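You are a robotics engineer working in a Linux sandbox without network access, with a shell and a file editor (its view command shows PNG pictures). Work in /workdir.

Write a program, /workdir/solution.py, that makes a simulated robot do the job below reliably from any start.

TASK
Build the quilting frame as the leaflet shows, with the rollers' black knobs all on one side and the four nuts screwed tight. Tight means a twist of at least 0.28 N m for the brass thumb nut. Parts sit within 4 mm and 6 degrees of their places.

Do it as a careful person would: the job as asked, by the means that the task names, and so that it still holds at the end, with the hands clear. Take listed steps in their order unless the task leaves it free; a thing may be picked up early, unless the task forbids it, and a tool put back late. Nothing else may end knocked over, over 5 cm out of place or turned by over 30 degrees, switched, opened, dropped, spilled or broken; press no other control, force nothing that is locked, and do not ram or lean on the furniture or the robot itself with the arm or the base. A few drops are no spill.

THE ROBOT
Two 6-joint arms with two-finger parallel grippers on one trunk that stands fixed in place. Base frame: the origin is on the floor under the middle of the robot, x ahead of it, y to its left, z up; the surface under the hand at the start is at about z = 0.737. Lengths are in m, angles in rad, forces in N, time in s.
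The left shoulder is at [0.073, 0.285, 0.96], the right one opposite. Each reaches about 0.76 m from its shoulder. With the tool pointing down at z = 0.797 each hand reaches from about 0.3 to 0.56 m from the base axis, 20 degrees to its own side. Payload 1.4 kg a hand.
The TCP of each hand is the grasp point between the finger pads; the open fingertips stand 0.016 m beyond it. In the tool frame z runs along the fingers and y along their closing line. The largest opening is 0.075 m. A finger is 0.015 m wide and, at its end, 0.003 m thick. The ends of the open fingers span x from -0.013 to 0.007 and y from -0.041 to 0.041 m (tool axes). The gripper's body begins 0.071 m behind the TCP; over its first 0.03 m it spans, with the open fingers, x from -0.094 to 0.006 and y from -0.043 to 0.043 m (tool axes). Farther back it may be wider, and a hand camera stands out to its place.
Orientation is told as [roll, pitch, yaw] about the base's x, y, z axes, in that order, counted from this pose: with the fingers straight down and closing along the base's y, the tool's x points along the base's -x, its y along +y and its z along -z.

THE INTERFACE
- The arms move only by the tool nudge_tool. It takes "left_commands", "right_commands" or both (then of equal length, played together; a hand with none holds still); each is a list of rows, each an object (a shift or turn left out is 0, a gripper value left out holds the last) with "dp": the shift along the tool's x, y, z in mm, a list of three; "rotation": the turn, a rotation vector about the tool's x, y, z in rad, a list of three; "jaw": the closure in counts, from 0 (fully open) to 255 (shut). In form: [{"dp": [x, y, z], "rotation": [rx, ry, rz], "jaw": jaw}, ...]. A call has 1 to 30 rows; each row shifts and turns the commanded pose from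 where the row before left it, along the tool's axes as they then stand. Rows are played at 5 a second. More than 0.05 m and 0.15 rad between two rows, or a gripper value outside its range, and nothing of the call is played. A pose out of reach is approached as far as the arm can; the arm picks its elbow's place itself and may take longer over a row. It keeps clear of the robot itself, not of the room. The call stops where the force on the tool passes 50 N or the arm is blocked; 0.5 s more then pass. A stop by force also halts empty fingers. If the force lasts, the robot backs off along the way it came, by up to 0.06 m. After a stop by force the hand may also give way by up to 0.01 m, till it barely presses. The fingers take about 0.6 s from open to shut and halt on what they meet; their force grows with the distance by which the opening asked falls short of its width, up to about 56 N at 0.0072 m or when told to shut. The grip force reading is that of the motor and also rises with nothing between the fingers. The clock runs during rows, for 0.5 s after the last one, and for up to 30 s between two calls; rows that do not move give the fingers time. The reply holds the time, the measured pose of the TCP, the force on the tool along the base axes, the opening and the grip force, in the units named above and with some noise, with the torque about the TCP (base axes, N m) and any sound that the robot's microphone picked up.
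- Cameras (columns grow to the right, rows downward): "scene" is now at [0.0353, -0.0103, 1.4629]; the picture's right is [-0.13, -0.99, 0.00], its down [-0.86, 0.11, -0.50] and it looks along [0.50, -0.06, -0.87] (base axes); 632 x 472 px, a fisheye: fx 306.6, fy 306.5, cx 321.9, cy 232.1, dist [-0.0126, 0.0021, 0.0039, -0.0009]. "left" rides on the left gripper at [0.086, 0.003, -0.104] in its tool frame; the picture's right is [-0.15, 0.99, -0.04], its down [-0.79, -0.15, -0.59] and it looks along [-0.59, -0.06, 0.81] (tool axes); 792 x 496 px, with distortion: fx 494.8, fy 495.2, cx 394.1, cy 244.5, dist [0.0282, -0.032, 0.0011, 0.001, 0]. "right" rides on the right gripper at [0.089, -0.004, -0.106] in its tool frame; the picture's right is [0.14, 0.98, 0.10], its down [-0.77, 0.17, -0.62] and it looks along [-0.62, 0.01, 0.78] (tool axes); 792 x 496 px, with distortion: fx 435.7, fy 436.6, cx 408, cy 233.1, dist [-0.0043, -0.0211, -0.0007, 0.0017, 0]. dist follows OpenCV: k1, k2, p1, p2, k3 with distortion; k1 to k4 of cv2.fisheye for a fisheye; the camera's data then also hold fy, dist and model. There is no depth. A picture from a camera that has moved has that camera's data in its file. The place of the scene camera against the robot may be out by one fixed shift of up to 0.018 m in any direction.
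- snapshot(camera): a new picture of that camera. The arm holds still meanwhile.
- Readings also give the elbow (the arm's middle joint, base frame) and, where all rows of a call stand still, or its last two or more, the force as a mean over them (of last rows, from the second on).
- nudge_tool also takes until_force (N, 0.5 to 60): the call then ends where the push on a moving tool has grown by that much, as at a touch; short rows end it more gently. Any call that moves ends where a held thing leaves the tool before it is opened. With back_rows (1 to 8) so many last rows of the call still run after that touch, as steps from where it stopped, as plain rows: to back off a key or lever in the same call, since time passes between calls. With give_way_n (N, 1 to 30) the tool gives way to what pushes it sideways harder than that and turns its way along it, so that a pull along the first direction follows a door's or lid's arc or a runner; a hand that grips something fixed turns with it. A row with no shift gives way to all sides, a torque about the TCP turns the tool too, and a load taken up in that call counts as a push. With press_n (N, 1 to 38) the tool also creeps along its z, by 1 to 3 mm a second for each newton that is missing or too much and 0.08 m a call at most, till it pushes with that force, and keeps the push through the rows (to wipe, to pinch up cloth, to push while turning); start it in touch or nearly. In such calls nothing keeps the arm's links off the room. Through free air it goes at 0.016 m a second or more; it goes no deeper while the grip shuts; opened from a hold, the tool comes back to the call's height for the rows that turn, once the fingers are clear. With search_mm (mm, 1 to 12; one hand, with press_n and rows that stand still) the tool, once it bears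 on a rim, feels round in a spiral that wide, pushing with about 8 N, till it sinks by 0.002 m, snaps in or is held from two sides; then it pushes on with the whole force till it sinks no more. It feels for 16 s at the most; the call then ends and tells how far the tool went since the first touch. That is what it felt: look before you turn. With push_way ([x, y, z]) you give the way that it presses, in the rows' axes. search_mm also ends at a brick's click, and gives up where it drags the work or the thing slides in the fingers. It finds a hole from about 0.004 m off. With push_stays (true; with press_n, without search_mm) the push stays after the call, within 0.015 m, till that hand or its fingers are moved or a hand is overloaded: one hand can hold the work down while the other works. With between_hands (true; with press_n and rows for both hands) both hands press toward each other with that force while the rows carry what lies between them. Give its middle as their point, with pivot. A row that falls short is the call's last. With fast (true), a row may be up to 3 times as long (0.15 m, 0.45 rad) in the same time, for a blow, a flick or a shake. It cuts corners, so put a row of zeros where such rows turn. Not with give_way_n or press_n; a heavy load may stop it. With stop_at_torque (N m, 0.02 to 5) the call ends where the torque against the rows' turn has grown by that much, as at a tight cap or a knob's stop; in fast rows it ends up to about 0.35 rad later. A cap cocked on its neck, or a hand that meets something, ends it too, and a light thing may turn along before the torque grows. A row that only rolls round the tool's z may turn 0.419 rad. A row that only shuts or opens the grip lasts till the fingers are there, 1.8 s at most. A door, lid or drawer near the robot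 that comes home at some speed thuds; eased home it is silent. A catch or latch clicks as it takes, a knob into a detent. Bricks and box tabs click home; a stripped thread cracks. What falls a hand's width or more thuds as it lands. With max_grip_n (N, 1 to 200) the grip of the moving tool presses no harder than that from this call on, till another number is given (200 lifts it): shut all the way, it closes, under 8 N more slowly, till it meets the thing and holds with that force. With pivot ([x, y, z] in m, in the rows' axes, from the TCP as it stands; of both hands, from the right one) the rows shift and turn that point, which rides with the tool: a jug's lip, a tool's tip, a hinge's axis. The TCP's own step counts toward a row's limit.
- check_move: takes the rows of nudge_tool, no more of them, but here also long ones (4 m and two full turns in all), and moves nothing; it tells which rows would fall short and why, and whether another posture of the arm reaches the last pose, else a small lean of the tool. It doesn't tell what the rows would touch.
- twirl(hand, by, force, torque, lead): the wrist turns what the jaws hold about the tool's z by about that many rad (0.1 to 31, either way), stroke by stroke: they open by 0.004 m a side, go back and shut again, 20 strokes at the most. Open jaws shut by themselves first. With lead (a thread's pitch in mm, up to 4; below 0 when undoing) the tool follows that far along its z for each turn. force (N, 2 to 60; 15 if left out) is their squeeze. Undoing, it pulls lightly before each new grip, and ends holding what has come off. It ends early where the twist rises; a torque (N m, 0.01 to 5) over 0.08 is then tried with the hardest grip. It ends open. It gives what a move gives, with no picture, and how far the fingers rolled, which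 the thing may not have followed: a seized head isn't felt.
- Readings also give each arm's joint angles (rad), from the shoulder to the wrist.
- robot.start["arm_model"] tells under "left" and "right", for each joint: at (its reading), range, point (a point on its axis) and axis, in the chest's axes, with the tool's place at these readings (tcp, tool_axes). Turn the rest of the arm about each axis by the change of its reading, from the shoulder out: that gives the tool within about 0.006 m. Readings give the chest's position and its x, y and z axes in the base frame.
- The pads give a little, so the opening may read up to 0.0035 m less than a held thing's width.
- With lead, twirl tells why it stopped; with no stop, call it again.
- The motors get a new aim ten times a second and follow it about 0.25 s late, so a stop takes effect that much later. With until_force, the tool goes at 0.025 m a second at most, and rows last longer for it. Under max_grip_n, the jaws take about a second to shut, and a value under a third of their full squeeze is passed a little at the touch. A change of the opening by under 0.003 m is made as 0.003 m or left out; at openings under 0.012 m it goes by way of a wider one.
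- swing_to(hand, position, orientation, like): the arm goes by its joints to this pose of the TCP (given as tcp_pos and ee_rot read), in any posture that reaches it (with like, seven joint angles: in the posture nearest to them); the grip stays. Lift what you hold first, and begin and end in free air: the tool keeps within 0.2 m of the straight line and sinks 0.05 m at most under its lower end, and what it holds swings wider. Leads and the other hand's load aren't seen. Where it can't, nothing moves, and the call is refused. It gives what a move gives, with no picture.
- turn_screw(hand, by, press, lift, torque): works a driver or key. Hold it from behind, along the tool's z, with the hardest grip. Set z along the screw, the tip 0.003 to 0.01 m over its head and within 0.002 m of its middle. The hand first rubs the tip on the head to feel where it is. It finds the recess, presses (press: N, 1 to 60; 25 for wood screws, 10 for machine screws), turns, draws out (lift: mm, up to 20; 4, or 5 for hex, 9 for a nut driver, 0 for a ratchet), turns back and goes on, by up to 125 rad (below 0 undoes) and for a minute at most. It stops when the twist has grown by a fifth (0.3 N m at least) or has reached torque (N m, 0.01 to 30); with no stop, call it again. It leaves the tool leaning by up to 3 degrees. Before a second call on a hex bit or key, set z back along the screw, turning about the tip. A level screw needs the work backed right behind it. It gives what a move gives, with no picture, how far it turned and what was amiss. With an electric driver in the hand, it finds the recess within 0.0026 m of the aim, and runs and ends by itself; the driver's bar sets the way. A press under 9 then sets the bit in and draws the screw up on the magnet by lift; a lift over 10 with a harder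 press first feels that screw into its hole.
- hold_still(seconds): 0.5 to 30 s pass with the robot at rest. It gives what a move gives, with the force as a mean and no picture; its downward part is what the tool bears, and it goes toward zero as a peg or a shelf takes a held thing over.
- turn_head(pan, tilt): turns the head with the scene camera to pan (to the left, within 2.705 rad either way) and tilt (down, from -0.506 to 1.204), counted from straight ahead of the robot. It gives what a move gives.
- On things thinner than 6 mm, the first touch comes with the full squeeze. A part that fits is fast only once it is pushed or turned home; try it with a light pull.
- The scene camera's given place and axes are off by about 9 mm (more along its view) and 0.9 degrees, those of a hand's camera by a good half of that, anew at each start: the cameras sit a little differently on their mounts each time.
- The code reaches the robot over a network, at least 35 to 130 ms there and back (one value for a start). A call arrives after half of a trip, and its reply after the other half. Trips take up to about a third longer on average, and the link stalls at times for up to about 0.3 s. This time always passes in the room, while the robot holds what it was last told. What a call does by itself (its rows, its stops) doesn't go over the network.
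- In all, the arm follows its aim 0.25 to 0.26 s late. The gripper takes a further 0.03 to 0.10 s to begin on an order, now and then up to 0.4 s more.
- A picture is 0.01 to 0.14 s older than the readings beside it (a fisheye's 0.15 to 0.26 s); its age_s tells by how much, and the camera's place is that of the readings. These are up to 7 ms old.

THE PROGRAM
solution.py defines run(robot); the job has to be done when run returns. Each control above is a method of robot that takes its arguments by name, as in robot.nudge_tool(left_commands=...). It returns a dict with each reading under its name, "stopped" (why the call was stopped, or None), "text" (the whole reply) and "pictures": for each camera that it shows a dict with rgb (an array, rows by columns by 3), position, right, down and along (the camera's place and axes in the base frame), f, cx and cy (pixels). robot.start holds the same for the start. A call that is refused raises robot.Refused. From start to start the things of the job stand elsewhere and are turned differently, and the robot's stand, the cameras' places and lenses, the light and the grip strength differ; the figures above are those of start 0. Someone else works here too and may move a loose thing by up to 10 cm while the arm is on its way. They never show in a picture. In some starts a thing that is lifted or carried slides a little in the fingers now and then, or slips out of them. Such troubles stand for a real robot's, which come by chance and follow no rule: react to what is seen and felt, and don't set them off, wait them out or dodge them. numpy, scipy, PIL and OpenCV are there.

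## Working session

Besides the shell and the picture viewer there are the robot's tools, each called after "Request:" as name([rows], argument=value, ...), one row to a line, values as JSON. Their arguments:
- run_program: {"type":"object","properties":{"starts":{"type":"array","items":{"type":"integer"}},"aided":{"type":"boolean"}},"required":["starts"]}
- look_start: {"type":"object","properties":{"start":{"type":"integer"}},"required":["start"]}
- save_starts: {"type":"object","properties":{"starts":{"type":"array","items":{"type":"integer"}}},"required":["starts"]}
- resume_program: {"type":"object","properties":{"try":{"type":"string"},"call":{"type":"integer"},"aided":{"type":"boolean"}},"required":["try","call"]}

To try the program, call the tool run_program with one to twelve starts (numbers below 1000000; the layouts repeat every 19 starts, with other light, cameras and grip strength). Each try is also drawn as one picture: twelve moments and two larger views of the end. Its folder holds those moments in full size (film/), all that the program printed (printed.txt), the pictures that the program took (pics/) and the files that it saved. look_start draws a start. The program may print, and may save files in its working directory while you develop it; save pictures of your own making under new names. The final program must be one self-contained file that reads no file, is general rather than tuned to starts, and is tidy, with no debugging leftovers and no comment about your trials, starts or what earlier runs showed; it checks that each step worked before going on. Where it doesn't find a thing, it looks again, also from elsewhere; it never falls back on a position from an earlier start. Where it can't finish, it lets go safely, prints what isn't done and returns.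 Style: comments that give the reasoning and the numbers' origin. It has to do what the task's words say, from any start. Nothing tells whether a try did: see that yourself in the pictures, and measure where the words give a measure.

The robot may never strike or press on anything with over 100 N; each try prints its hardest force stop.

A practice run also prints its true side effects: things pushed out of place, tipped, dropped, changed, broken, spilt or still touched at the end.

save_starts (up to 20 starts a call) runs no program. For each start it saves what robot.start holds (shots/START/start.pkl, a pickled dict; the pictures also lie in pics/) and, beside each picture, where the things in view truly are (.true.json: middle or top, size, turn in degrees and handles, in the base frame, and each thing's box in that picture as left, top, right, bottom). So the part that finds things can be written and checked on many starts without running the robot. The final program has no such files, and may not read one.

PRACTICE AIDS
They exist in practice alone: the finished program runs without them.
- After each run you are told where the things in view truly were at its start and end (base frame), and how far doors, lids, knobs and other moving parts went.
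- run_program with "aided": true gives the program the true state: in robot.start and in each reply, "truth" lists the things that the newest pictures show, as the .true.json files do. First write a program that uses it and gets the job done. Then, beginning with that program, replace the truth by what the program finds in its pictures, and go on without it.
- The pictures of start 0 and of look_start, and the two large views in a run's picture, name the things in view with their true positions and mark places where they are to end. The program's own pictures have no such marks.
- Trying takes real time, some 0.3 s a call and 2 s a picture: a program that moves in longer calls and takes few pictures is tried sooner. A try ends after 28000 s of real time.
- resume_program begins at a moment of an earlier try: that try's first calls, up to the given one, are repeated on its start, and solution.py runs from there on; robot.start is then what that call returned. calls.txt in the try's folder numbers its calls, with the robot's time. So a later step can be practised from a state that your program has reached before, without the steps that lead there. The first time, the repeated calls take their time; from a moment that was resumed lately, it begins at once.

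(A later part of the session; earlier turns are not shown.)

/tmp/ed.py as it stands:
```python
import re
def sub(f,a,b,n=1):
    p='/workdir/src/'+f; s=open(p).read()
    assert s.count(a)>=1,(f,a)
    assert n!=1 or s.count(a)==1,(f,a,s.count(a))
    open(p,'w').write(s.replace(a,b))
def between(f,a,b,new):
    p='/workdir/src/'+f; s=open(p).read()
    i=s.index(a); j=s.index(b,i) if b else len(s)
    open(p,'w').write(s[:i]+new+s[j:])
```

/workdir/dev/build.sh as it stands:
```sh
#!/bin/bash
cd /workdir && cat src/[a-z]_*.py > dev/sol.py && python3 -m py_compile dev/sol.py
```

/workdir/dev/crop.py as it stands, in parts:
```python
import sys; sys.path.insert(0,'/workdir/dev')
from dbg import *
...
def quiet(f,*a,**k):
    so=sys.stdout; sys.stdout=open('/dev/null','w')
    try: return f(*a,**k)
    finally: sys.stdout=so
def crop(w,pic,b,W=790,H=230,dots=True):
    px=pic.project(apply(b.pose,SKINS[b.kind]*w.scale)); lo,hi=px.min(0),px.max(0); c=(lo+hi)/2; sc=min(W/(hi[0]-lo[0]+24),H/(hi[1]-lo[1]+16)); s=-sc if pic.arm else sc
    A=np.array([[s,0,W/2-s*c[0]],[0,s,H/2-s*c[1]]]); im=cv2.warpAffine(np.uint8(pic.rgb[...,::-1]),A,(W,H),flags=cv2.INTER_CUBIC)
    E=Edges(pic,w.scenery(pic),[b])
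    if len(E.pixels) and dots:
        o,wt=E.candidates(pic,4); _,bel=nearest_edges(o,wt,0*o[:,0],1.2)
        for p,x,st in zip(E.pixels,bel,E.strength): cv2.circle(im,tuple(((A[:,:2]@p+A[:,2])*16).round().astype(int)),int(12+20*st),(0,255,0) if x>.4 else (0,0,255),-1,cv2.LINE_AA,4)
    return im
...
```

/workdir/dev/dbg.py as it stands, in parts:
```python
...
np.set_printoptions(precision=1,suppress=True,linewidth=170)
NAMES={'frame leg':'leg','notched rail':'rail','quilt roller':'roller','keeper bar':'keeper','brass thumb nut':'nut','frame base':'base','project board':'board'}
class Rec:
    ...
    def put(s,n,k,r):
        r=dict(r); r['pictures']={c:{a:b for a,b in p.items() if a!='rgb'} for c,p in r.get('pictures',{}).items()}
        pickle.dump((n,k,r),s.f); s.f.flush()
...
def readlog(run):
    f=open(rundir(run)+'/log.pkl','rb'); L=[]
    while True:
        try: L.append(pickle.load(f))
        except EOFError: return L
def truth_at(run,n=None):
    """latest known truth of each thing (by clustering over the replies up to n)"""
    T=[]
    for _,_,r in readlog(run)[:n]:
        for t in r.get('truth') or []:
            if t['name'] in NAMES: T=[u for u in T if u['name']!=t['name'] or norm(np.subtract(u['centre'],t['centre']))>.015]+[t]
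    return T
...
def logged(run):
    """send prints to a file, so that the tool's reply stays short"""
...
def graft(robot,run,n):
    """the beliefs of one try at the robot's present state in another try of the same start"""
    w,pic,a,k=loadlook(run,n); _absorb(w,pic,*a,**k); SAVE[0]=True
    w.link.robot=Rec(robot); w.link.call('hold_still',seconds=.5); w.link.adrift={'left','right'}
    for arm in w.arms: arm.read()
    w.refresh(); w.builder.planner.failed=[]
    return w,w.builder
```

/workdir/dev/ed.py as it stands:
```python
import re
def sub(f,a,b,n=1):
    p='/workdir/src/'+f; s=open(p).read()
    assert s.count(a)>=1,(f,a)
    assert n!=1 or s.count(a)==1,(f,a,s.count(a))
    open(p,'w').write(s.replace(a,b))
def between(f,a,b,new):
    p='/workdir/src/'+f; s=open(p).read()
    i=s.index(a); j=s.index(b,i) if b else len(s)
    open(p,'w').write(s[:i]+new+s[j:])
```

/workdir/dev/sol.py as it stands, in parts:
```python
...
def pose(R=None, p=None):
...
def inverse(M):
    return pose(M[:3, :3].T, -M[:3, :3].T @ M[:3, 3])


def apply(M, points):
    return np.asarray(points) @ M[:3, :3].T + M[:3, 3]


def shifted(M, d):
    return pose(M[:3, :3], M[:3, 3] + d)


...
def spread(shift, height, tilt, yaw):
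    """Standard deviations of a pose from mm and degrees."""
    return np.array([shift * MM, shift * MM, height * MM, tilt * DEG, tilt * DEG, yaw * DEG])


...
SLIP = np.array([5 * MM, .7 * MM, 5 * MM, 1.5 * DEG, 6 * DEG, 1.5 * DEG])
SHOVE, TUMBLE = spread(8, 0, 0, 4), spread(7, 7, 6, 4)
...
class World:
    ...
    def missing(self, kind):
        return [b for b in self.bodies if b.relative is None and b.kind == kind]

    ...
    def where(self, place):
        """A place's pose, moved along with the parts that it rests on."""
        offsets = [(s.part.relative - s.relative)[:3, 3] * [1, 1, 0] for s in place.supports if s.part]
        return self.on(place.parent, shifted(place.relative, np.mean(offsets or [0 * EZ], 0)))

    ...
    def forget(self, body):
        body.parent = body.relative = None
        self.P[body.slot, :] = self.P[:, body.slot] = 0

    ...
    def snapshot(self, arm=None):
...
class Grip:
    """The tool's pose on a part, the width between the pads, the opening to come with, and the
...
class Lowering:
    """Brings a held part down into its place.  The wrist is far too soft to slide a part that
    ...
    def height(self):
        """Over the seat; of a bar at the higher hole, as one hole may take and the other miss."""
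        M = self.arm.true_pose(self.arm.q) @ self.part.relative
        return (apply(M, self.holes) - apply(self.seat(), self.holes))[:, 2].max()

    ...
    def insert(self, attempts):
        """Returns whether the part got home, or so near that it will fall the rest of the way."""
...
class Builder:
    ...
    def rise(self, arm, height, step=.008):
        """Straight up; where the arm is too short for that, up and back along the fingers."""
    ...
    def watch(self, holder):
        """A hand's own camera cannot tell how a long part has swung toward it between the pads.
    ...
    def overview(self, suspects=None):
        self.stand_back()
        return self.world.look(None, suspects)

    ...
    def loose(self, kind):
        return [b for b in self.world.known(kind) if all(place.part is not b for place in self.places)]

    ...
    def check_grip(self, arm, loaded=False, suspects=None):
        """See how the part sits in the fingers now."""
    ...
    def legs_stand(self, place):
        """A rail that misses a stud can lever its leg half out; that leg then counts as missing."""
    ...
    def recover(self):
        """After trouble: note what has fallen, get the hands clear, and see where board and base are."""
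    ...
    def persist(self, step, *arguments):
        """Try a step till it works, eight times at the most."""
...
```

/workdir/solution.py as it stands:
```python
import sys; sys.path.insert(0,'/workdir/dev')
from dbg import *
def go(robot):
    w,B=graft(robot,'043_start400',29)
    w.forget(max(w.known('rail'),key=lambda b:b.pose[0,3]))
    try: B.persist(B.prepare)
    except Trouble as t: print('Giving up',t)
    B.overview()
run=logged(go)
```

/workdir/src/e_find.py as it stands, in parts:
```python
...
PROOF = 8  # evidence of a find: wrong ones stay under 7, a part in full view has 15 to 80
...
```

View /tmp/a.png

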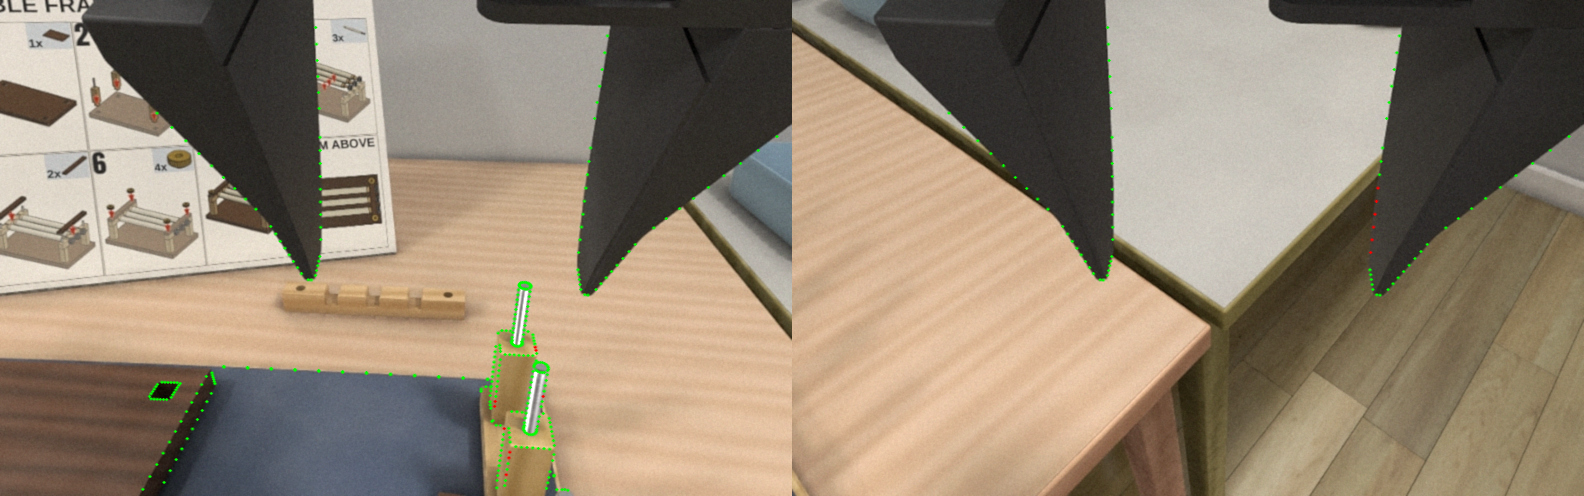

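```bash
cd /workdir && python3 - <<'EOF'
import sys,re; sys.path.insert(0,'/workdir/dev')
from crop import *
for f in sorted(glob.glob('/workdir/runs/03[89]*/log.txt')+glob.glob('/workdir/runs/04[0-3]*/log.txt')):
    run=f.split('/')[3]; T=[t for t in truth_at(run,40) if t['name'] in('notched rail','keeper bar')]
    for l in open(f):
        if l.startswith('TAKE'): break
        m=re.match(r' +try rail (\[.*?\]) (\[.*?\]) True',l)
        if m:
            p,k=eval(m[1]),eval(m[2])
            if .5<k[0]<.72 and k[2]>8:
                t=min(T,key=lambda t:norm(np.subtract(t['centre'],p))); print(run,p,k,t['name'],round(norm(np.subtract(t['centre'],p))*1000),t['tilt'])
w,pic=quiet(load,'045_start400',5); F=w.builder.finder; b=w.missing('rail')[0]
quiet(F.parts,pic,7.9); print(b.marks,b.pose[:3,3],b.pose[2,:3]); cv2.imwrite('/tmp/a.png',crop(w,pic,b,1200,350))
EOF
```

```text
038_start322 [0.495, -0.231, 0.756] [0.66, 153.5, 21.94] keeper bar 11 0
039_start324 [0.716, -0.304, 0.742] [0.67, 46.7, 17.15] notched rail 15 0
039_start325 [0.599, -0.134, 0.753] [0.63, 89.0, 17.75] notched rail 10 0
039_start325 [0.509, 0.256, 0.753] [0.67, 149.5, 12.46] notched rail 9 0
039_start326 [0.482, -0.127, 0.763] [0.69, 136.0, 13.17] notched rail 9 0
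039_start327 [0.531, 0.177, 0.762] [0.7, 142.8, 12.91] notched rail 5 0
039_start328 [0.459, -0.223, 0.765] [0.58, 137.8, 11.34] notched rail 13 0
039_start328 [0.353, 0.044, 0.756] [0.54, 50.5, 12.86] notched rail 12 90
039_start329 [0.48, 0.263, 0.752] [0.69, 128.2, 15.78] notched rail 6 0
039_start329 [0.48, 0.263, 0.752] [0.65, 120.3, 8.48] notched rail 6 0
039_start329 [0.312, 0.026, 0.743] [0.61, 38.95, 25.48] notched rail 6 0
039_start329 [0.312, 0.026, 0.743] [0.6, 55.0, 36.09] notched rail 6 0
039_start331 [0.516, 0.175, 0.765] [0.69, 76.85, 13.29] notched rail 3 0
039_start332 [0.399, 0.327, 0.768] [0.68, 91.95, 14.02] notched rail 11 0
039_start333 [0.535, 0.317, 0.751] [0.7, 130.7, 18.8] notched rail 16 0
039_start333 [0.535, 0.317, 0.751] [0.7, 130.7, 17.38] notched rail 16 0
039_start334 [0.459, -0.228, 0.754] [0.68, 124.6, 17.48] notched rail 5 0
040_start335 [0.52, 0.269, 0.766] [0.71, 74.4, 13.69] notched rail 11 0
040_start337 [0.505, -0.155, 0.768] [0.71, 138.2, 15.25] notched rail 14 0
040_start338 [0.45, -0.081, 0.757] [0.68, 115.8, 10.33] notched rail 17 0
040_start340 [0.514, -0.17, 0.765] [0.63, 120.4, 17.5] notched rail 14 0
040_start340 [0.514, -0.17, 0.765] [0.68, 126.3, 17.29] notched rail 14 0
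040_start342 [0.42, 0.174, 0.753] [0.68, 136.0, 11.68] notched rail 9 0
040_start346 [0.535, 0.178, 0.761] [0.62, 130.7, 18.69] notched rail 9 0
040_start347 [0.461, -0.22, 0.765] [0.67, 144.9, 8.93] notched rail 16 0
040_start347 [0.33, 0.079, 0.757] [0.65, 39.9, 29.47] notched rail 38 90
040_start351 [0.519, -0.109, 0.767] [0.69, 152.95, 10.69] notched rail 17 0
040_start351 [0.411, 0.322, 0.767] [0.64, 97.45, 11.14] notched rail 22 0
040_start351 [0.411, 0.322, 0.767] [0.7, 99.7, 23.96] notched rail 22 0
041_start361 [0.418, 0.175, 0.756] [0.67, 126.0, 10.73] notched rail 6 0
041_start365 [0.715, -0.029, 0.751] [0.54, 34.25, 13.58] notched rail 16 0
041_start365 [0.534, 0.182, 0.76] [0.59, 134.6, 10.01] notched rail 9 0
041_start366 [0.456, -0.226, 0.767] [0.66, 146.2, 11.12] notched rail 10 0
041_start366 [0.35, 0.043, 0.758] [0.51, 55.95, 13.9] notched rail 8 90
041_start367 [0.479, 0.261, 0.756] [0.67, 121.4, 11.24] notched rail 3 0
041_start367 [0.312, 0.026, 0.747] [0.63, 78.15, 17.24] notched rail 4 0
041_start367 [0.312, 0.026, 0.747] [0.53, 87.9, 21.77] notched rail 4 0
041_start369 [0.517, 0.172, 0.764] [0.71, 116.6, 21.4] notched rail 3 0
041_start369 [0.517, 0.172, 0.764] [0.66, 85.15, 14.61] notched rail 3 0
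041_start370 [0.797, 0.044, 0.76] [0.58, 48.55, 22.43] keeper bar 316 0
041_start370 [0.805, 0.015, 0.76] [0.54, 41.8, 11.19] keeper bar 301 0
041_start377 [0.229, 0.053, 0.755] [0.54, 55.25, 10.67] notched rail 13 13
041_start384 [0.533, 0.187, 0.76] [0.58, 136.85, 9.47] notched rail 12 0
041_start386 [0.479, 0.265, 0.755] [0.68, 127.2, 14.44] notched rail 6 0
041_start386 [0.479, 0.265, 0.755] [0.68, 119.9, 10.94] notched rail 6 0
041_start386 [0.309, 0.028, 0.745] [0.53, 50.35, 14.9] notched rail 2 0
041_start386 [0.309, 0.028, 0.745] [0.54, 68.8, 26.16] notched rail 2 0
041_start388 [0.547, -0.489, 0.752] [0.66, 52.75, 32.12] notched rail 16 90
041_start388 [0.537, 0.167, 0.763] [0.66, 109.75, 15.87] notched rail 20 0
041_start388 [0.537, 0.167, 0.763] [0.63, 76.05, 9.99] notched rail 20 0
043_start395 [0.503, 0.342, 0.76] [0.59, 109.36, 12.24] notched rail 36 0
043_start400 [0.714, -0.304, 0.743] [0.71, 43.45, 23.99] notched rail 17 1
(np.float64(0.6661964172517417), np.float64(87.94999999999999), np.float64(14.353181268295744)) [ 0.8 -0.2  0.7] [-0.  0.  1.]
```

View /tmp/a.png

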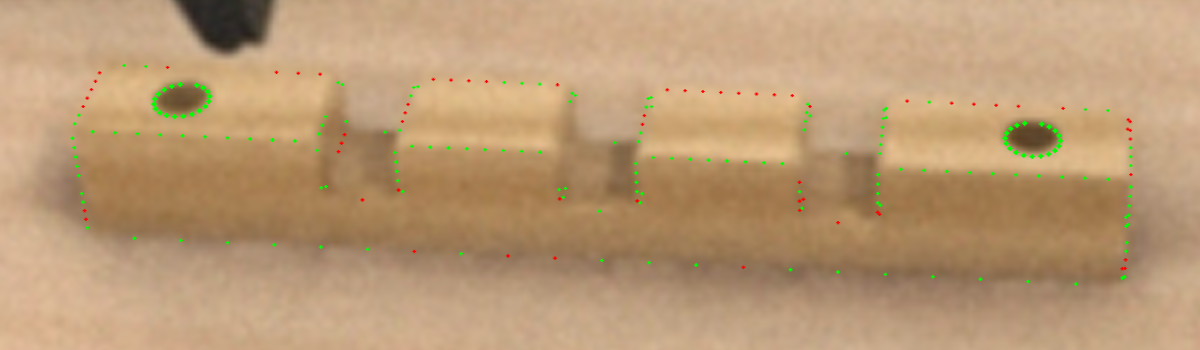

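```bash
cd /workdir && python3 - <<'EOF'
import sys; sys.path.insert(0,'dev')
from ed import *
between('e_find.py','            # A true bar nearly always','                w.forget(bar)','''            # The leaflet's foot or the base's side can match a keeper bar by 0.69 and a rail by 0.58.
            # So a find like that only counts when the search has lowered its demands.
            if bar.parent and bar.match < (.7 if bar.kind == 'keeper' else .62) and proof >= PROOF:
''')
EOF
dev/build.sh
```

```text
(no output)
```

Request:
resume_program(try="042_start400", call=60, aided=true)

```text
start 400: the program ran to its end; ended at 315 s after 52 calls; force stops 0; side effects: none; picture: runs/046_start400/film.png
truly, at the start (base frame, m): frame leg middle [0.441, -0.342, 0.809], turned -87.0 degrees; frame leg middle [0.509, -0.341, 0.809], turned 91.0 degrees; frame leg middle [0.578, -0.34, 0.809], turned 91.0 degrees; frame leg middle [0.646, -0.339, 0.809], turned 91.0 degrees; notched rail middle [0.477, 0.266, 0.752], turned 170.0 degrees; notched rail middle [0.722, -0.29, 0.742], turned 90.0 degrees; quilt roller middle [0.534, 0.434, 0.757], turned 1.0 degrees; quilt roller middle [0.534, 0.375, 0.757], turned 1.0 degrees; quilt roller middle [0.535, 0.316, 0.757], turned 1.0 degrees; keeper bar middle [0.448, -0.197, 0.746], turned 174.0 degrees; keeper bar middle [0.496, -0.295, 0.746], turned 176.0 degrees; brass thumb nut middle [0.422, 0.128, 0.747], turned 94.0 degrees; brass thumb nut middle [0.402, 0.09, 0.747], turned -103.0 degrees; brass thumb nut middle [0.428, -0.026, 0.747], turned -177.0 degrees; brass thumb nut middle [0.401, -0.063, 0.747], turned -74.0 degrees; project board middle [0.539, 0.046, 0.747], turned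 -89.0 degrees
truly, at the end (base frame, m): frame leg middle [0.441, -0.342, 0.809], turned -87.0 degrees; frame leg middle [0.509, -0.341, 0.809], turned 91.0 degrees; frame leg middle [0.578, -0.34, 0.809], turned 91.0 degrees; frame leg middle [0.646, -0.339, 0.809], turned 91.0 degrees; notched rail middle [0.477, 0.266, 0.752], turned 170.0 degrees; notched rail middle [0.49, -0.15, 0.752], turned -179.0 degrees; quilt roller middle [0.534, 0.434, 0.757], turned 1.0 degrees; quilt roller middle [0.534, 0.375, 0.757], turned 1.0 degrees; quilt roller middle [0.535, 0.316, 0.757], turned 1.0 degrees; keeper bar middle [0.448, -0.197, 0.746], turned 174.0 degrees; keeper bar middle [0.496, -0.295, 0.746], turned 176.0 degrees; brass thumb nut middle [0.422, 0.128, 0.747], turned 94.0 degrees; brass thumb nut middle [0.402, 0.09, 0.747], turned -103.0 degrees; brass thumb nut middle [0.428, -0.026, 0.747], turned -177.0 degrees; brass thumb nut middle [0.401, -0.063, 0.747], turned -74.0 degrees
real 141 s, cpu 39 s
```

```bash
cd /workdir && grep -v " try " runs/046_start400/log.txt | cut -c1-170 | head -70; python3 - <<'EOF'
import sys; sys.path.insert(0,'/workdir/dev')
from dbg import *
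L=readlog('046_start400'); last=None
for i,(n,k,r) in enumerate(L):
    if not r.get('pictures'): continue
    ts=[(t['centre'],t['yaw'],t['tilt']) for t in r.get('truth',[]) if t['name']=='notched rail' and t['centre'][1]<.1]
    if ts!=last: print(i,ts)
    last=ts
EOF
```

```text
  look #5 right cam 1.4mm 0.10deg s=0.9804 f=0.84 (0.1s) 
TAKE shove rail 6.435269523782031 right 59.99999999999999 [-39.8  -4.    0. ] True
  look #11 right cam 3.6mm 0.13deg s=0.9814 f=0.80 (1.0s) 
  look #14 right cam 3.7mm 0.07deg s=0.9817 f=0.86 (0.8s) 
  look #22 right cam 1.2mm 0.28deg s=0.9820 f=0.86 (0.1s) 
TAKE early 4.404453132780989 right 52.50000000004397 0.02818371472624043
  look #28 right cam 5.3mm 0.18deg s=0.9819 f=0.88 (1.2s) 
  look #30 right cam 4.2mm 0.15deg s=0.9822 f=0.88 (0.9s) 
  look #39 right cam 2.8mm 0.08deg s=0.9821 f=0.87 (0.2s)  rai7:0.83/34 ERR[ 2.4  1.4 -0.2] tilt 2/1.4
  look #42 right cam 5.3mm 0.93deg s=0.9823 f=0.87 (1.3s)  rai7:0.86/55 ERR[ 0.3  0.1 -0.5] tilt 1/2.2
      lower 6.7 3.5
      lower -3.0 -0.0
  look #48 right cam 1.1mm 0.22deg s=0.9819 f=0.88 (0.3s) 
  look #52 scene cam 1.1mm 0.08deg s=0.9819 f=0.00 (0.3s)  leg4:0.64/25 leg5:0.61/25
0 [([0.791, -0.219, 0.742], 90.0, 0)]
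22 [([0.756, -0.225, 0.742], 71.0, 0)]
39 [([0.75, -0.226, 0.755], 71.0, 2)]
42 [([0.495, -0.154, 0.768], -179.0, 1)]
48 [([0.49, -0.15, 0.752], -179.0, 0)]
```

```bash
cd /workdir && sed -n 172,177p runs/043_start395/log.txt | cut -c1-120; N=$(sed -n 177p runs/043_start395/log.txt | grep -o '#[0-9]*' | tr -d '#'); echo $N; cat > dev/stub_leg.py <<EOF
import sys; sys.path.insert(0,'/workdir/dev')
from dbg import *
def go(robot):
    w,B=graft(robot,'043_start395',$N); arm=w.arms[0]; place=B.places[5]; rail=B.loose('rail')[0]
    w.snapshot(arm); t=min((t for t in w.link.robot.truth if t['name']=='notched rail'),key=lambda t:t['centre'][1]); print(t)
    M=shifted(w.where(place),np.subtract(t['centre'],[.535,-.009,.844]))
    w.put(rail,arm,M,SLIP+spread(1,1,1,1)); arm.held=rail; B.grip=Grip(inverse(rail.relative),.0191,.039,0)
    B.check_grip(arm,True,{w.base:SHOVE})
    work=Lowering(w,arm,place,np.eye(4),None)
    B.watcher=B.watch(arm); print('! legs stand',B.legs_stand(place),[np.round(b.marks,2).tolist() for b in w.bodies[2:6]])
    B.rise(arm, work.entry + .012 + np.ptp(apply(rail.pose, work.holes)[:, 2]) - work.height(), .004)
    try: B.recover(); B.persist(B.fit,place)
    except Trouble as t: print('Giving up',t)
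    B.overview()
run=logged(go)
EOF
cp dev/stub_leg.py solution.py
```

```text
  look #252 left cam 1.4mm 0.12deg s=0.9567 f=0.87 (1.0s)  leg3:0.61/24 rai6:0.72/54 ERR[ 0.7  0.4 -0.5] tilt 0/0.1
      seen 0.0
  look #256 left cam 0.6mm 0.06deg s=0.9566 f=0.83 (1.1s)  leg3:0.59/14 rai6:0.74/32[-0.7 -0.1 -0.9][ 0.3 -0.3 -0. ]
      sits [-0.7 -0.1 -0.9  5.3 -4.7 -0. ] 0.7446488032348894
TAKE rail 5 left False 5.0000005228741 0.02745538817763582
  look #261 left cam 3.0mm 0.65deg s=0.9561 f=0.69 (2.1s)  leg2:0.56/34
261
```

Request:
resume_program(try="042_start395", call=291, aided=true)

```text
start 395: the program ran to its end; ended at 722 s after 65 calls; force stops 0; side effects: none; picture: runs/047_start395/film.png
truly, at the start (base frame, m): frame leg middle [0.398, -0.257, 0.814], turned 89.0 degrees; frame leg middle [0.465, -0.258, 0.814], turned 180.0 degrees; frame leg middle [0.532, -0.26, 0.814], turned 92.0 degrees; frame leg middle [0.599, -0.261, 0.814], turned 89.0 degrees; notched rail middle [0.469, 0.352, 0.757], turned -2.0 degrees; notched rail middle [0.433, -0.079, 0.757], turned 8.0 degrees; quilt roller middle [0.514, 0.498, 0.763], turned -1.0 degrees; quilt roller middle [0.513, 0.441, 0.763], turned -1.0 degrees; quilt roller middle [0.511, 0.383, 0.763], turned -1.0 degrees; keeper bar middle [0.552, -0.128, 0.752], turned 178.0 degrees; keeper bar middle [0.528, -0.2, 0.752], turned -174.0 degrees; brass thumb nut middle [0.369, 0.214, 0.753], turned 158.0 degrees; brass thumb nut middle [0.407, 0.147, 0.753], turned 132.0 degrees; brass thumb nut middle [0.398, 0.106, 0.753], turned -30.0 degrees; brass thumb nut middle [0.4, 0.009, 0.753], turned -21.0 degrees; project board middle [0.506, 0.119, 0.753], turned -91.0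 degrees
truly, at the end (base frame, m): frame leg middle [0.61, 0.243, 0.814], turned 180.0 degrees; frame leg middle [0.466, 0.244, 0.814], turned -90.0 degrees; frame leg middle [0.608, -0.01, 0.814], turned 0.0 degrees; frame leg middle [0.464, -0.009, 0.814], turned 180.0 degrees; notched rail middle [0.538, 0.243, 0.844], turned 0.0 degrees; notched rail middle [0.537, -0.009, 0.844], turned 0.0 degrees; quilt roller middle [0.514, 0.498, 0.763], turned -1.0 degrees; quilt roller middle [0.513, 0.441, 0.763], turned -1.0 degrees; quilt roller middle [0.512, 0.383, 0.763], turned -1.0 degrees; keeper bar middle [0.553, -0.128, 0.752], turned 178.0 degrees; keeper bar middle [0.528, -0.2, 0.752], turned -174.0 degrees; brass thumb nut middle [0.369, 0.214, 0.753], turned 158.0 degrees; brass thumb nut middle [0.407, 0.146, 0.753], turned 132.0 degrees; brass thumb nut middle [0.398, 0.106, 0.753], turned -30.0 degrees; brass thumb nut middle [0.401, 0.009, 0.753], turned -21.0 degrees
! legs stand False [[0.0, 0.0, 0.0], [0.86, 6.34, 2.28], [0.11, 46.4, -36.69], [0.82, 49.76, 13.61]]
real 216 s, cpu 30 s
```

```bash
cd /workdir && grep -v " try .*False" runs/047_start395/log.txt | cut -c1-150 | head -90
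```

```text
{'name': 'notched rail', 'centre': [0.533, -0.006, 0.887], 'size': [0.176, 0.019, 0.023], 'yaw': -1.0, 'tilt': 3, 'foot_top_z': [0.871, 0.902]}
  look #3 left cam 4.0mm 0.42deg s=0.9561 f=0.85 (0.9s)  rai7:0.74/47[ 0.1 -1.   3.7][0.6 2.7 0.2] ERR[ 0.5 -1.4 -0.8] tilt 3/2.8
  look #8 right cam 0.6mm 0.13deg s=0.9562 f=0.88 (2.7s)  leg4:0.11/46 rai7:0.84/61 rol8:0.61/14
! legs stand False [[0.0, 0.0, 0.0], [0.86, 6.34, 2.28], [0.11, 46.4, -36.69], [0.82, 49.76, 13.61]]
  look #14 scene cam 0.9mm 0.05deg s=0.9562 f=0.00 (3.9s)  boa0:0.60/86 rol10:0.00/14
  look #16 left cam 2.5mm 0.40deg s=0.9562 f=0.87 (1.6s)  bas1:0.56/51 rai7:0.76/52 ERR[0.3 0.6 0.1] tilt 3/2.6
      lower 5.1 4.9
      lower -3.0 -2.6
  look #25 left cam 0.9mm 0.05deg s=0.9562 f=0.84 (1.6s)  bas1:0.52/57 rai7:0.81/61[-1.9  1.8  0.1][0.  0.  0.7]
  look #29 right cam 0.6mm 0.26deg s=0.9562 f=0.87 (0.3s)  bas1:0.62/125[ 0.6 -0.8  0. ][-0.  -0.  -0.1] rai7:0.85/121[ 1.2 -0.6 -0.5][ 0. -0. -0.]
         try leg [0.614, -0.012, 0.762] [0.81, 62.96, 30.23] True
         try leg [0.614, -0.012, 0.762] [0.81, 62.96, 30.23] True
      sits [ 0.1 -0.2 -0.1 -0.  -0.   9. ] 0.8118222507650305
TAKE rail 5 left True 37.50000000007468 0.019124743014655332
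  look #35 left cam 0.5mm 0.14deg s=0.9562 f=0.84 (1.1s) 
         try rail [0.503, 0.161, 0.773] [0.37, 58.71, 5.64] True
         try rail [0.572, 0.119, 0.773] [0.3, 81.24, -10.88] True
         try rail [0.537, 0.14, 0.774] [0.77, 63.58, 31.42] True
         try rail [0.54, 0.139, 0.772] [0.53, 36.53, -2.62] True
         try rail [0.54, 0.139, 0.772] [0.5, 36.08, -2.67] True
         try rail [0.537, 0.14, 0.774] [0.79, 39.13, 9.89] True
  look #37 left cam 0.4mm 0.11deg s=0.9562 f=0.85 (1.2s) 
  look #45 left cam 0.6mm 0.03deg s=0.9562 f=0.87 (1.1s)  rai7:0.76/57 ERR[-0.1  0.3  0.3] tilt 1/0.9
  look #47 left cam 1.0mm 0.14deg s=0.9562 f=0.87 (0.9s)  rai7:0.75/49 ERR[-0.4 -0.4  0. ] tilt 1/0.5
  look #49 left cam 0.8mm 0.12deg s=0.9562 f=0.85 (0.9s)  rai7:0.75/49 ERR[ 0.3 -0.   0.5] tilt 0/0.3
  look #51 left cam 0.3mm 0.09deg s=0.9563 f=0.87 (0.9s)  rai7:0.75/49 ERR[ 0.1 -0.8  0.6] tilt 0/0.4
      dip 40.3
      lower 31.3 26.9
      lower 17.9 17.0
      lower 8.0 5.3
      lower -3.0 -0.2
  look #57 left cam 3.4mm 0.56deg s=0.9563 f=0.87 (0.8s)  leg5:0.55/16 rai7:0.73/36 ERR[-4.1  0.2  1. ] tilt 0/0.5
      seen 1.8
  look #61 left cam 2.9mm 0.60deg s=0.9563 f=0.85 (1.8s)  leg4:0.34/19 leg5:0.53/18
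      sits [-0.2  0.2  0.1 -2.6  2.5  0. ] 0.6780008084077548
  look #65 scene cam 0.2mm 0.03deg s=0.9563 f=0.00 (0.3s) 
```

```bash
cd /workdir; cat dev/final.sh; ls dev src; wc -l src/*.py
```

```text
#!/bin/bash
cd /workdir && cat src/[a-z]_*.py | grep -vE "^ +print\('(   |TAKE|SCREW)" > solution.py && python3 -m py_compile solution.py && awk 'length>120' solution.py | wc -l
dev:
__pycache__
aims.py
ba.py
ba5.pkl
bandfit.py
build.sh
cal1.py
cal2.py
cal3.py
calib.py
calls.py
cands.py
colour.py
crop.py
dbg.py
dims.py
dry.py
ed.py
final.sh
final_v1.py
final_v2.py
find2.py
find3.py
find4.py
find5.py
find6.py
findset.py
findtest.py
fit0.py
grip.py
grip2.py
grip3.py
handview.py
held.py
ins.py
jlog.py
jlog2.py
kin.py
lg.py
mock.py
mont.py
moved.py
pecks.py
plantest.py
poses5.pkl
probe.py
quant.py
sheet.py
sliptest.py
sol.py
sol_v2.py
stalls.py
stats.py
stroketest.py
stub.py
stub6.py
stub_drag.py
stub_leg.py
stub_survey.py
t1.py
tab.py
tip.py
tone.py
track.py
truthlog.py
vis0.py
ways.py

src:
a_geom.py
b_pic.py
c_arm.py
d_world.py
e_find.py
f_plan.py
g_job.py
   314 src/a_geom.py
   172 src/b_pic.py
   318 src/c_arm.py
   338 src/d_world.py
   411 src/e_find.py
   484 src/f_plan.py
   796 src/g_job.py
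  2833 total
```

```bash
cd /workdir; dev/final.sh; cp solution.py dev/final_v3.py; grep -n "print(" solution.py; grep -n "open(\|import \|pickle\|truth" solution.py; wc solution.py; diff dev/final_v2.py dev/final_v3.py
```

```text
0
2774:                print(f'Trying again, as {trouble}.')
2782:            print(f'Going on with a rail not laid ready, as {trouble}.')
2814:        print(f'Giving up, as {trouble}.')
2819:        print(f'The hands may not be clear of the work, as {trouble}.')
2821:    print('Not done: ' + ', '.join(left) + '.' if left else 'The frame is built and its four nuts are tight.')
8:import contextlib
9:import functools
10:import itertools
11:import operator
13:import cv2
14:import numpy as np
15:from scipy.ndimage import gaussian_filter1d
16:from scipy.spatial import ConvexHull
17:from scipy.spatial.transform import Rotation
508:# Prior spread of what separates an arm's readings from the truth: its mount (shift, turn),
  2821  19559 150509 solution.py
1277c1277,1278
<         return box_distance(apply(inverse(self.world.board.pose), points), *self.world.board.bounds)
---
>         """How far points lie beside the board, as seen from above."""
>         return box_distance(apply(inverse(self.world.board.pose), points) * [1, 1, 0], *self.world.board.bounds)
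1524,1526c1525,1527
<             # A true bar nearly always matches by over 0.72, the leaflet's foot or the base's side by
<             # up to 0.69.  So a find like that only counts when the search has lowered its demands.
<             if bar.parent and bar.match < .7 and proof >= PROOF:
---
>             # The leaflet's foot or the base's side can match a keeper bar by 0.69 and a rail by 0.58.
>             # So a find like that only counts when the search has lowered its demands.
>             if bar.parent and bar.match < (.7 if bar.kind == 'keeper' else .62) and proof >= PROOF:
1699,1700c1700,1701
<             box_distance(local, [.55, 0, 0], [.3, .45, .26]),        # the leaflet stands in here
<             box_distance(points, [-.04, 0, 1], [.06, .06, .6], 2)])  # the head's mast
---
>             box_distance(local, [.57, 0, 0], [.3, .43, .24]) - lead,  # the leaflet stands in here
>             box_distance(points, [-.04, 0, 1], [.06, .06, .6], 2)])   # the head's mast
1893,1894c1894,1895
<         """How the fingers' straight edges can slide a part: direction, where the fingertips start,
<         and whether that is in a notch."""
---
>         """How the shut fingers can slide a part: the direction, the hand's poses to start from, each
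>         with a cost, and whether it has to press down.  Their straight edges push at its end or in a notch."""
1897a1899,1911
>         bottom, top = points[:, 2].min(), points[:, 2].max()
> 
>         def edge_at(point, height, way, tilt):
>             for lean in np.arange(-60, 61, 7.5) * DEG:
>                 N = tool_pose(0 * EZ, np.arctan2(-way[1], -way[0]), tilt, lean)
>                 corner = apply(N, np.array([FINGER_FRONT, 0, FINGER_TIP]) * MM) - abs(np.sin(lean)) * 3 * MM * EZ
>                 yield lean ** 2, shifted(N, np.r_[point[:2], height] - corner)
> 
>         def flat_on_top(way):
>             for tilt, roll in itertools.product(np.arange(55, 73, 2.5) * DEG, np.array([-100, -80, 80, 100]) * DEG):
>                 N = tool_pose(0 * EZ, np.arctan2(-way[1], -way[0]), tilt) @ pose(turn(roll * EZ))
>                 yield 3.0, shifted(N, np.r_[middle[:2], top + 3 * MM] - apply(N, PADS))
> 
1901c1915
<             yield way, np.r_[behind[:2], points[:, 2].min() + .004], False
---
>             yield way, edge_at(behind, bottom + .004, way, 0), False
1902a1917
>                 # Tilted by half their wedge's angle, the fingers sink deepest into a notch.
1904c1919,1923
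<                 yield way, np.r_[notch[:2], points[:, 2].max() - .002], True
---
>                 yield way, edge_at(notch, top - .002, way, 22 * DEG), True
>         # Rolled onto its side, the hand can lie flatter than its camera otherwise lets it.  It then
>         # reaches 7 cm farther, and can draw a part nearer by its top.
>         way = unit(np.r_[min((arm.foot - middle[:2] for arm in w.arms), key=norm), 0])
>         yield way, flat_on_top(way), True
1907c1926
<         """For a part that no grip can take: the cheapest (cost, arm, hand's pose, shift, in a notch)
---
>         """For a part that no grip can take: the cheapest (cost, arm, hand's pose, shift, pressing)
1911,1920c1930,1934
<         for way, point, notch in self.pushes(part):
<             hands = []
<             for arm, lean in itertools.product(self.world.arms, np.arange(-60, 61, 7.5) * DEG):
<                 # Tilted by half their wedge's angle, the fingers sink deepest into a notch.
<                 M = tool_pose(0 * EZ, np.arctan2(-way[1], -way[0]), notch * 22 * DEG, lean)
<                 corner = apply(M, np.array([FINGER_FRONT, 0, FINGER_TIP]) * MM) - abs(np.sin(lean)) * 3 * MM * EZ
<                 M = shifted(M, point - corner)
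<                 if self.strain(arm, M, .03) < np.inf:
<                     hands.append((lean ** 2 + self.crowding(arm, M, 0, .03, (part,) * notch, wary=False), arm, M))
<             for shift in np.outer(np.arange(1, 9) * .02, way):
---
>         for way, poses, pressing in self.pushes(part):
>             hands = [(cost + self.crowding(arm, M, 0, .03, (part,) * pressing, wary=False), arm, M)
>                      for (cost, M), arm in itertools.product(poses, self.world.arms)
>                      if self.strain(arm, M, .03) < np.inf]
>             for shift in np.outer(np.r_[2:8, 8:17:2] / 100, way):
1933c1947
<                         best, limit = (cost, arm, M, shift, notch), cost
---
>                         best, limit = (cost, arm, M, shift, pressing), cost
1979,1980c1993,2003
<         least = min(0, *(self.hand_gap(arm, q, M, arm.opening, load=arm.held) for q, M in zip(ends, poses)))
<         best = (-np.inf, None)
---
>         gaps = [self.hand_gap(arm, q, M, arm.opening, load=arm.held) for q, M in zip(ends, poses)]
> 
>         def shortfall(q):
>             """The arm sags and cuts corners at speed: 21 mm to spare, less only near a cramped end."""
>             M = arm.true_pose(q)
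>             gap = self.hand_gap(arm, q, M, arm.opening, load=arm.held)
>             distances = np.array([norm(difference(M, end) * [1, 1, 1, .15, .15, .15]) for end in poses])
>             spare = min(.021, *np.maximum(gaps, 0) - .004 + distances / 4)
>             return max(0, spare - gap) if gap > min(0, *gaps) - .003 else np.inf
> 
>         best = (np.inf, None)
1982,1996c2005,2013
<             corners = [self.raised(arm, q, M, self.world.board.pose[2, 3] + height, inward * bool(height))
<                        for q, M in zip(ends, poses)]
<             path, worst = self.eased(arm, [ends[0], *corners, ends[1]]), 0
<             for q in path:
<                 M = arm.true_pose(q)
<                 gap = self.hand_gap(arm, q, M, arm.opening, load=arm.held)
<                 # The arm cuts corners at speed: 25 mm to spare, less only near the ends.
<                 spare = min(.025, *(.25 * norm(difference(M, end) * [1, 1, 1, .15, .15, .15]) for end in poses))
<                 worst = min(worst, gap + .004 - spare) if gap > least - .003 else -np.inf
<                 if worst <= best[0]:
<                     break
<             if worst > best[0]:
<                 best = worst, path
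<             if worst >= 0:
<                 break
---
>             tops = [self.raised(arm, q, M, self.world.board.pose[2, 3] + height, inward * bool(height))
>                     for q, M in zip(ends, poses)]
>             # Each stretch counts by itself, or a cramped start would excuse a close shave later on.
>             cost = (height + inward / 3) / 30
>             for weight, stretch in ((2, tops), (1, [ends[0], tops[0]]), (1, [tops[1], ends[1]])):
>                 if cost < best[0]:
>                     cost += weight * max(map(shortfall, self.eased(arm, stretch)))
>             if cost < best[0]:
>                 best = cost, tops
1999c2016
<         return best[1]
---
>         return self.eased(arm, [ends[0], *best[1], ends[1]])
2473c2490
<         _, arm, M, shift, notch = plan
---
>         _, arm, M, shift, pressing = plan
2477c2494
<         arm.settle(shifted(part.pose @ relative, notch * .004 * EZ), PADS, (2, 2, 1.5, 40, 40, 40), tries=3)
---
>         arm.settle(shifted(part.pose @ relative, pressing * .004 * EZ), PADS, (2, 2, 1.5, 40, 40, 40), tries=3)
2479c2496
<             arm.move(goal, .005, -4 * EZ if notch else None)
---
>             arm.move(goal, .005, -4 * EZ if pressing else None)
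2575c2592
<             if not work.insert(range(1, 9)):
---
>             if not (self.legs_stand(place) and work.insert(range(1, 9))):
2580a2598,2608
>     def legs_stand(self, place):
>         """A rail that misses a stud can lever its leg half out; that leg then counts as missing."""
>         w = self.world
>         if place.kind == 'rail' and self.watcher:
>             w.look(self.watcher, {w.base: SHOVE})
>             for socket in place.supports:
>                 if socket.part.match < GOOD_MATCH - .15 and socket.part.seen > 12:
>                     w.forget(socket.part)
>                     socket.part = None
>         return all(support.part for support in place.supports)
> 
2684,2685c2712,2715
<         if not place.part:
<             self.fill(place)
---
>         for empty in [p for p in (*place.supports, place) if not p.part]:
>             if self.holder() and self.holder().held.kind != empty.kind:
>                 self.empty_hands()
>             self.fill(empty)
```

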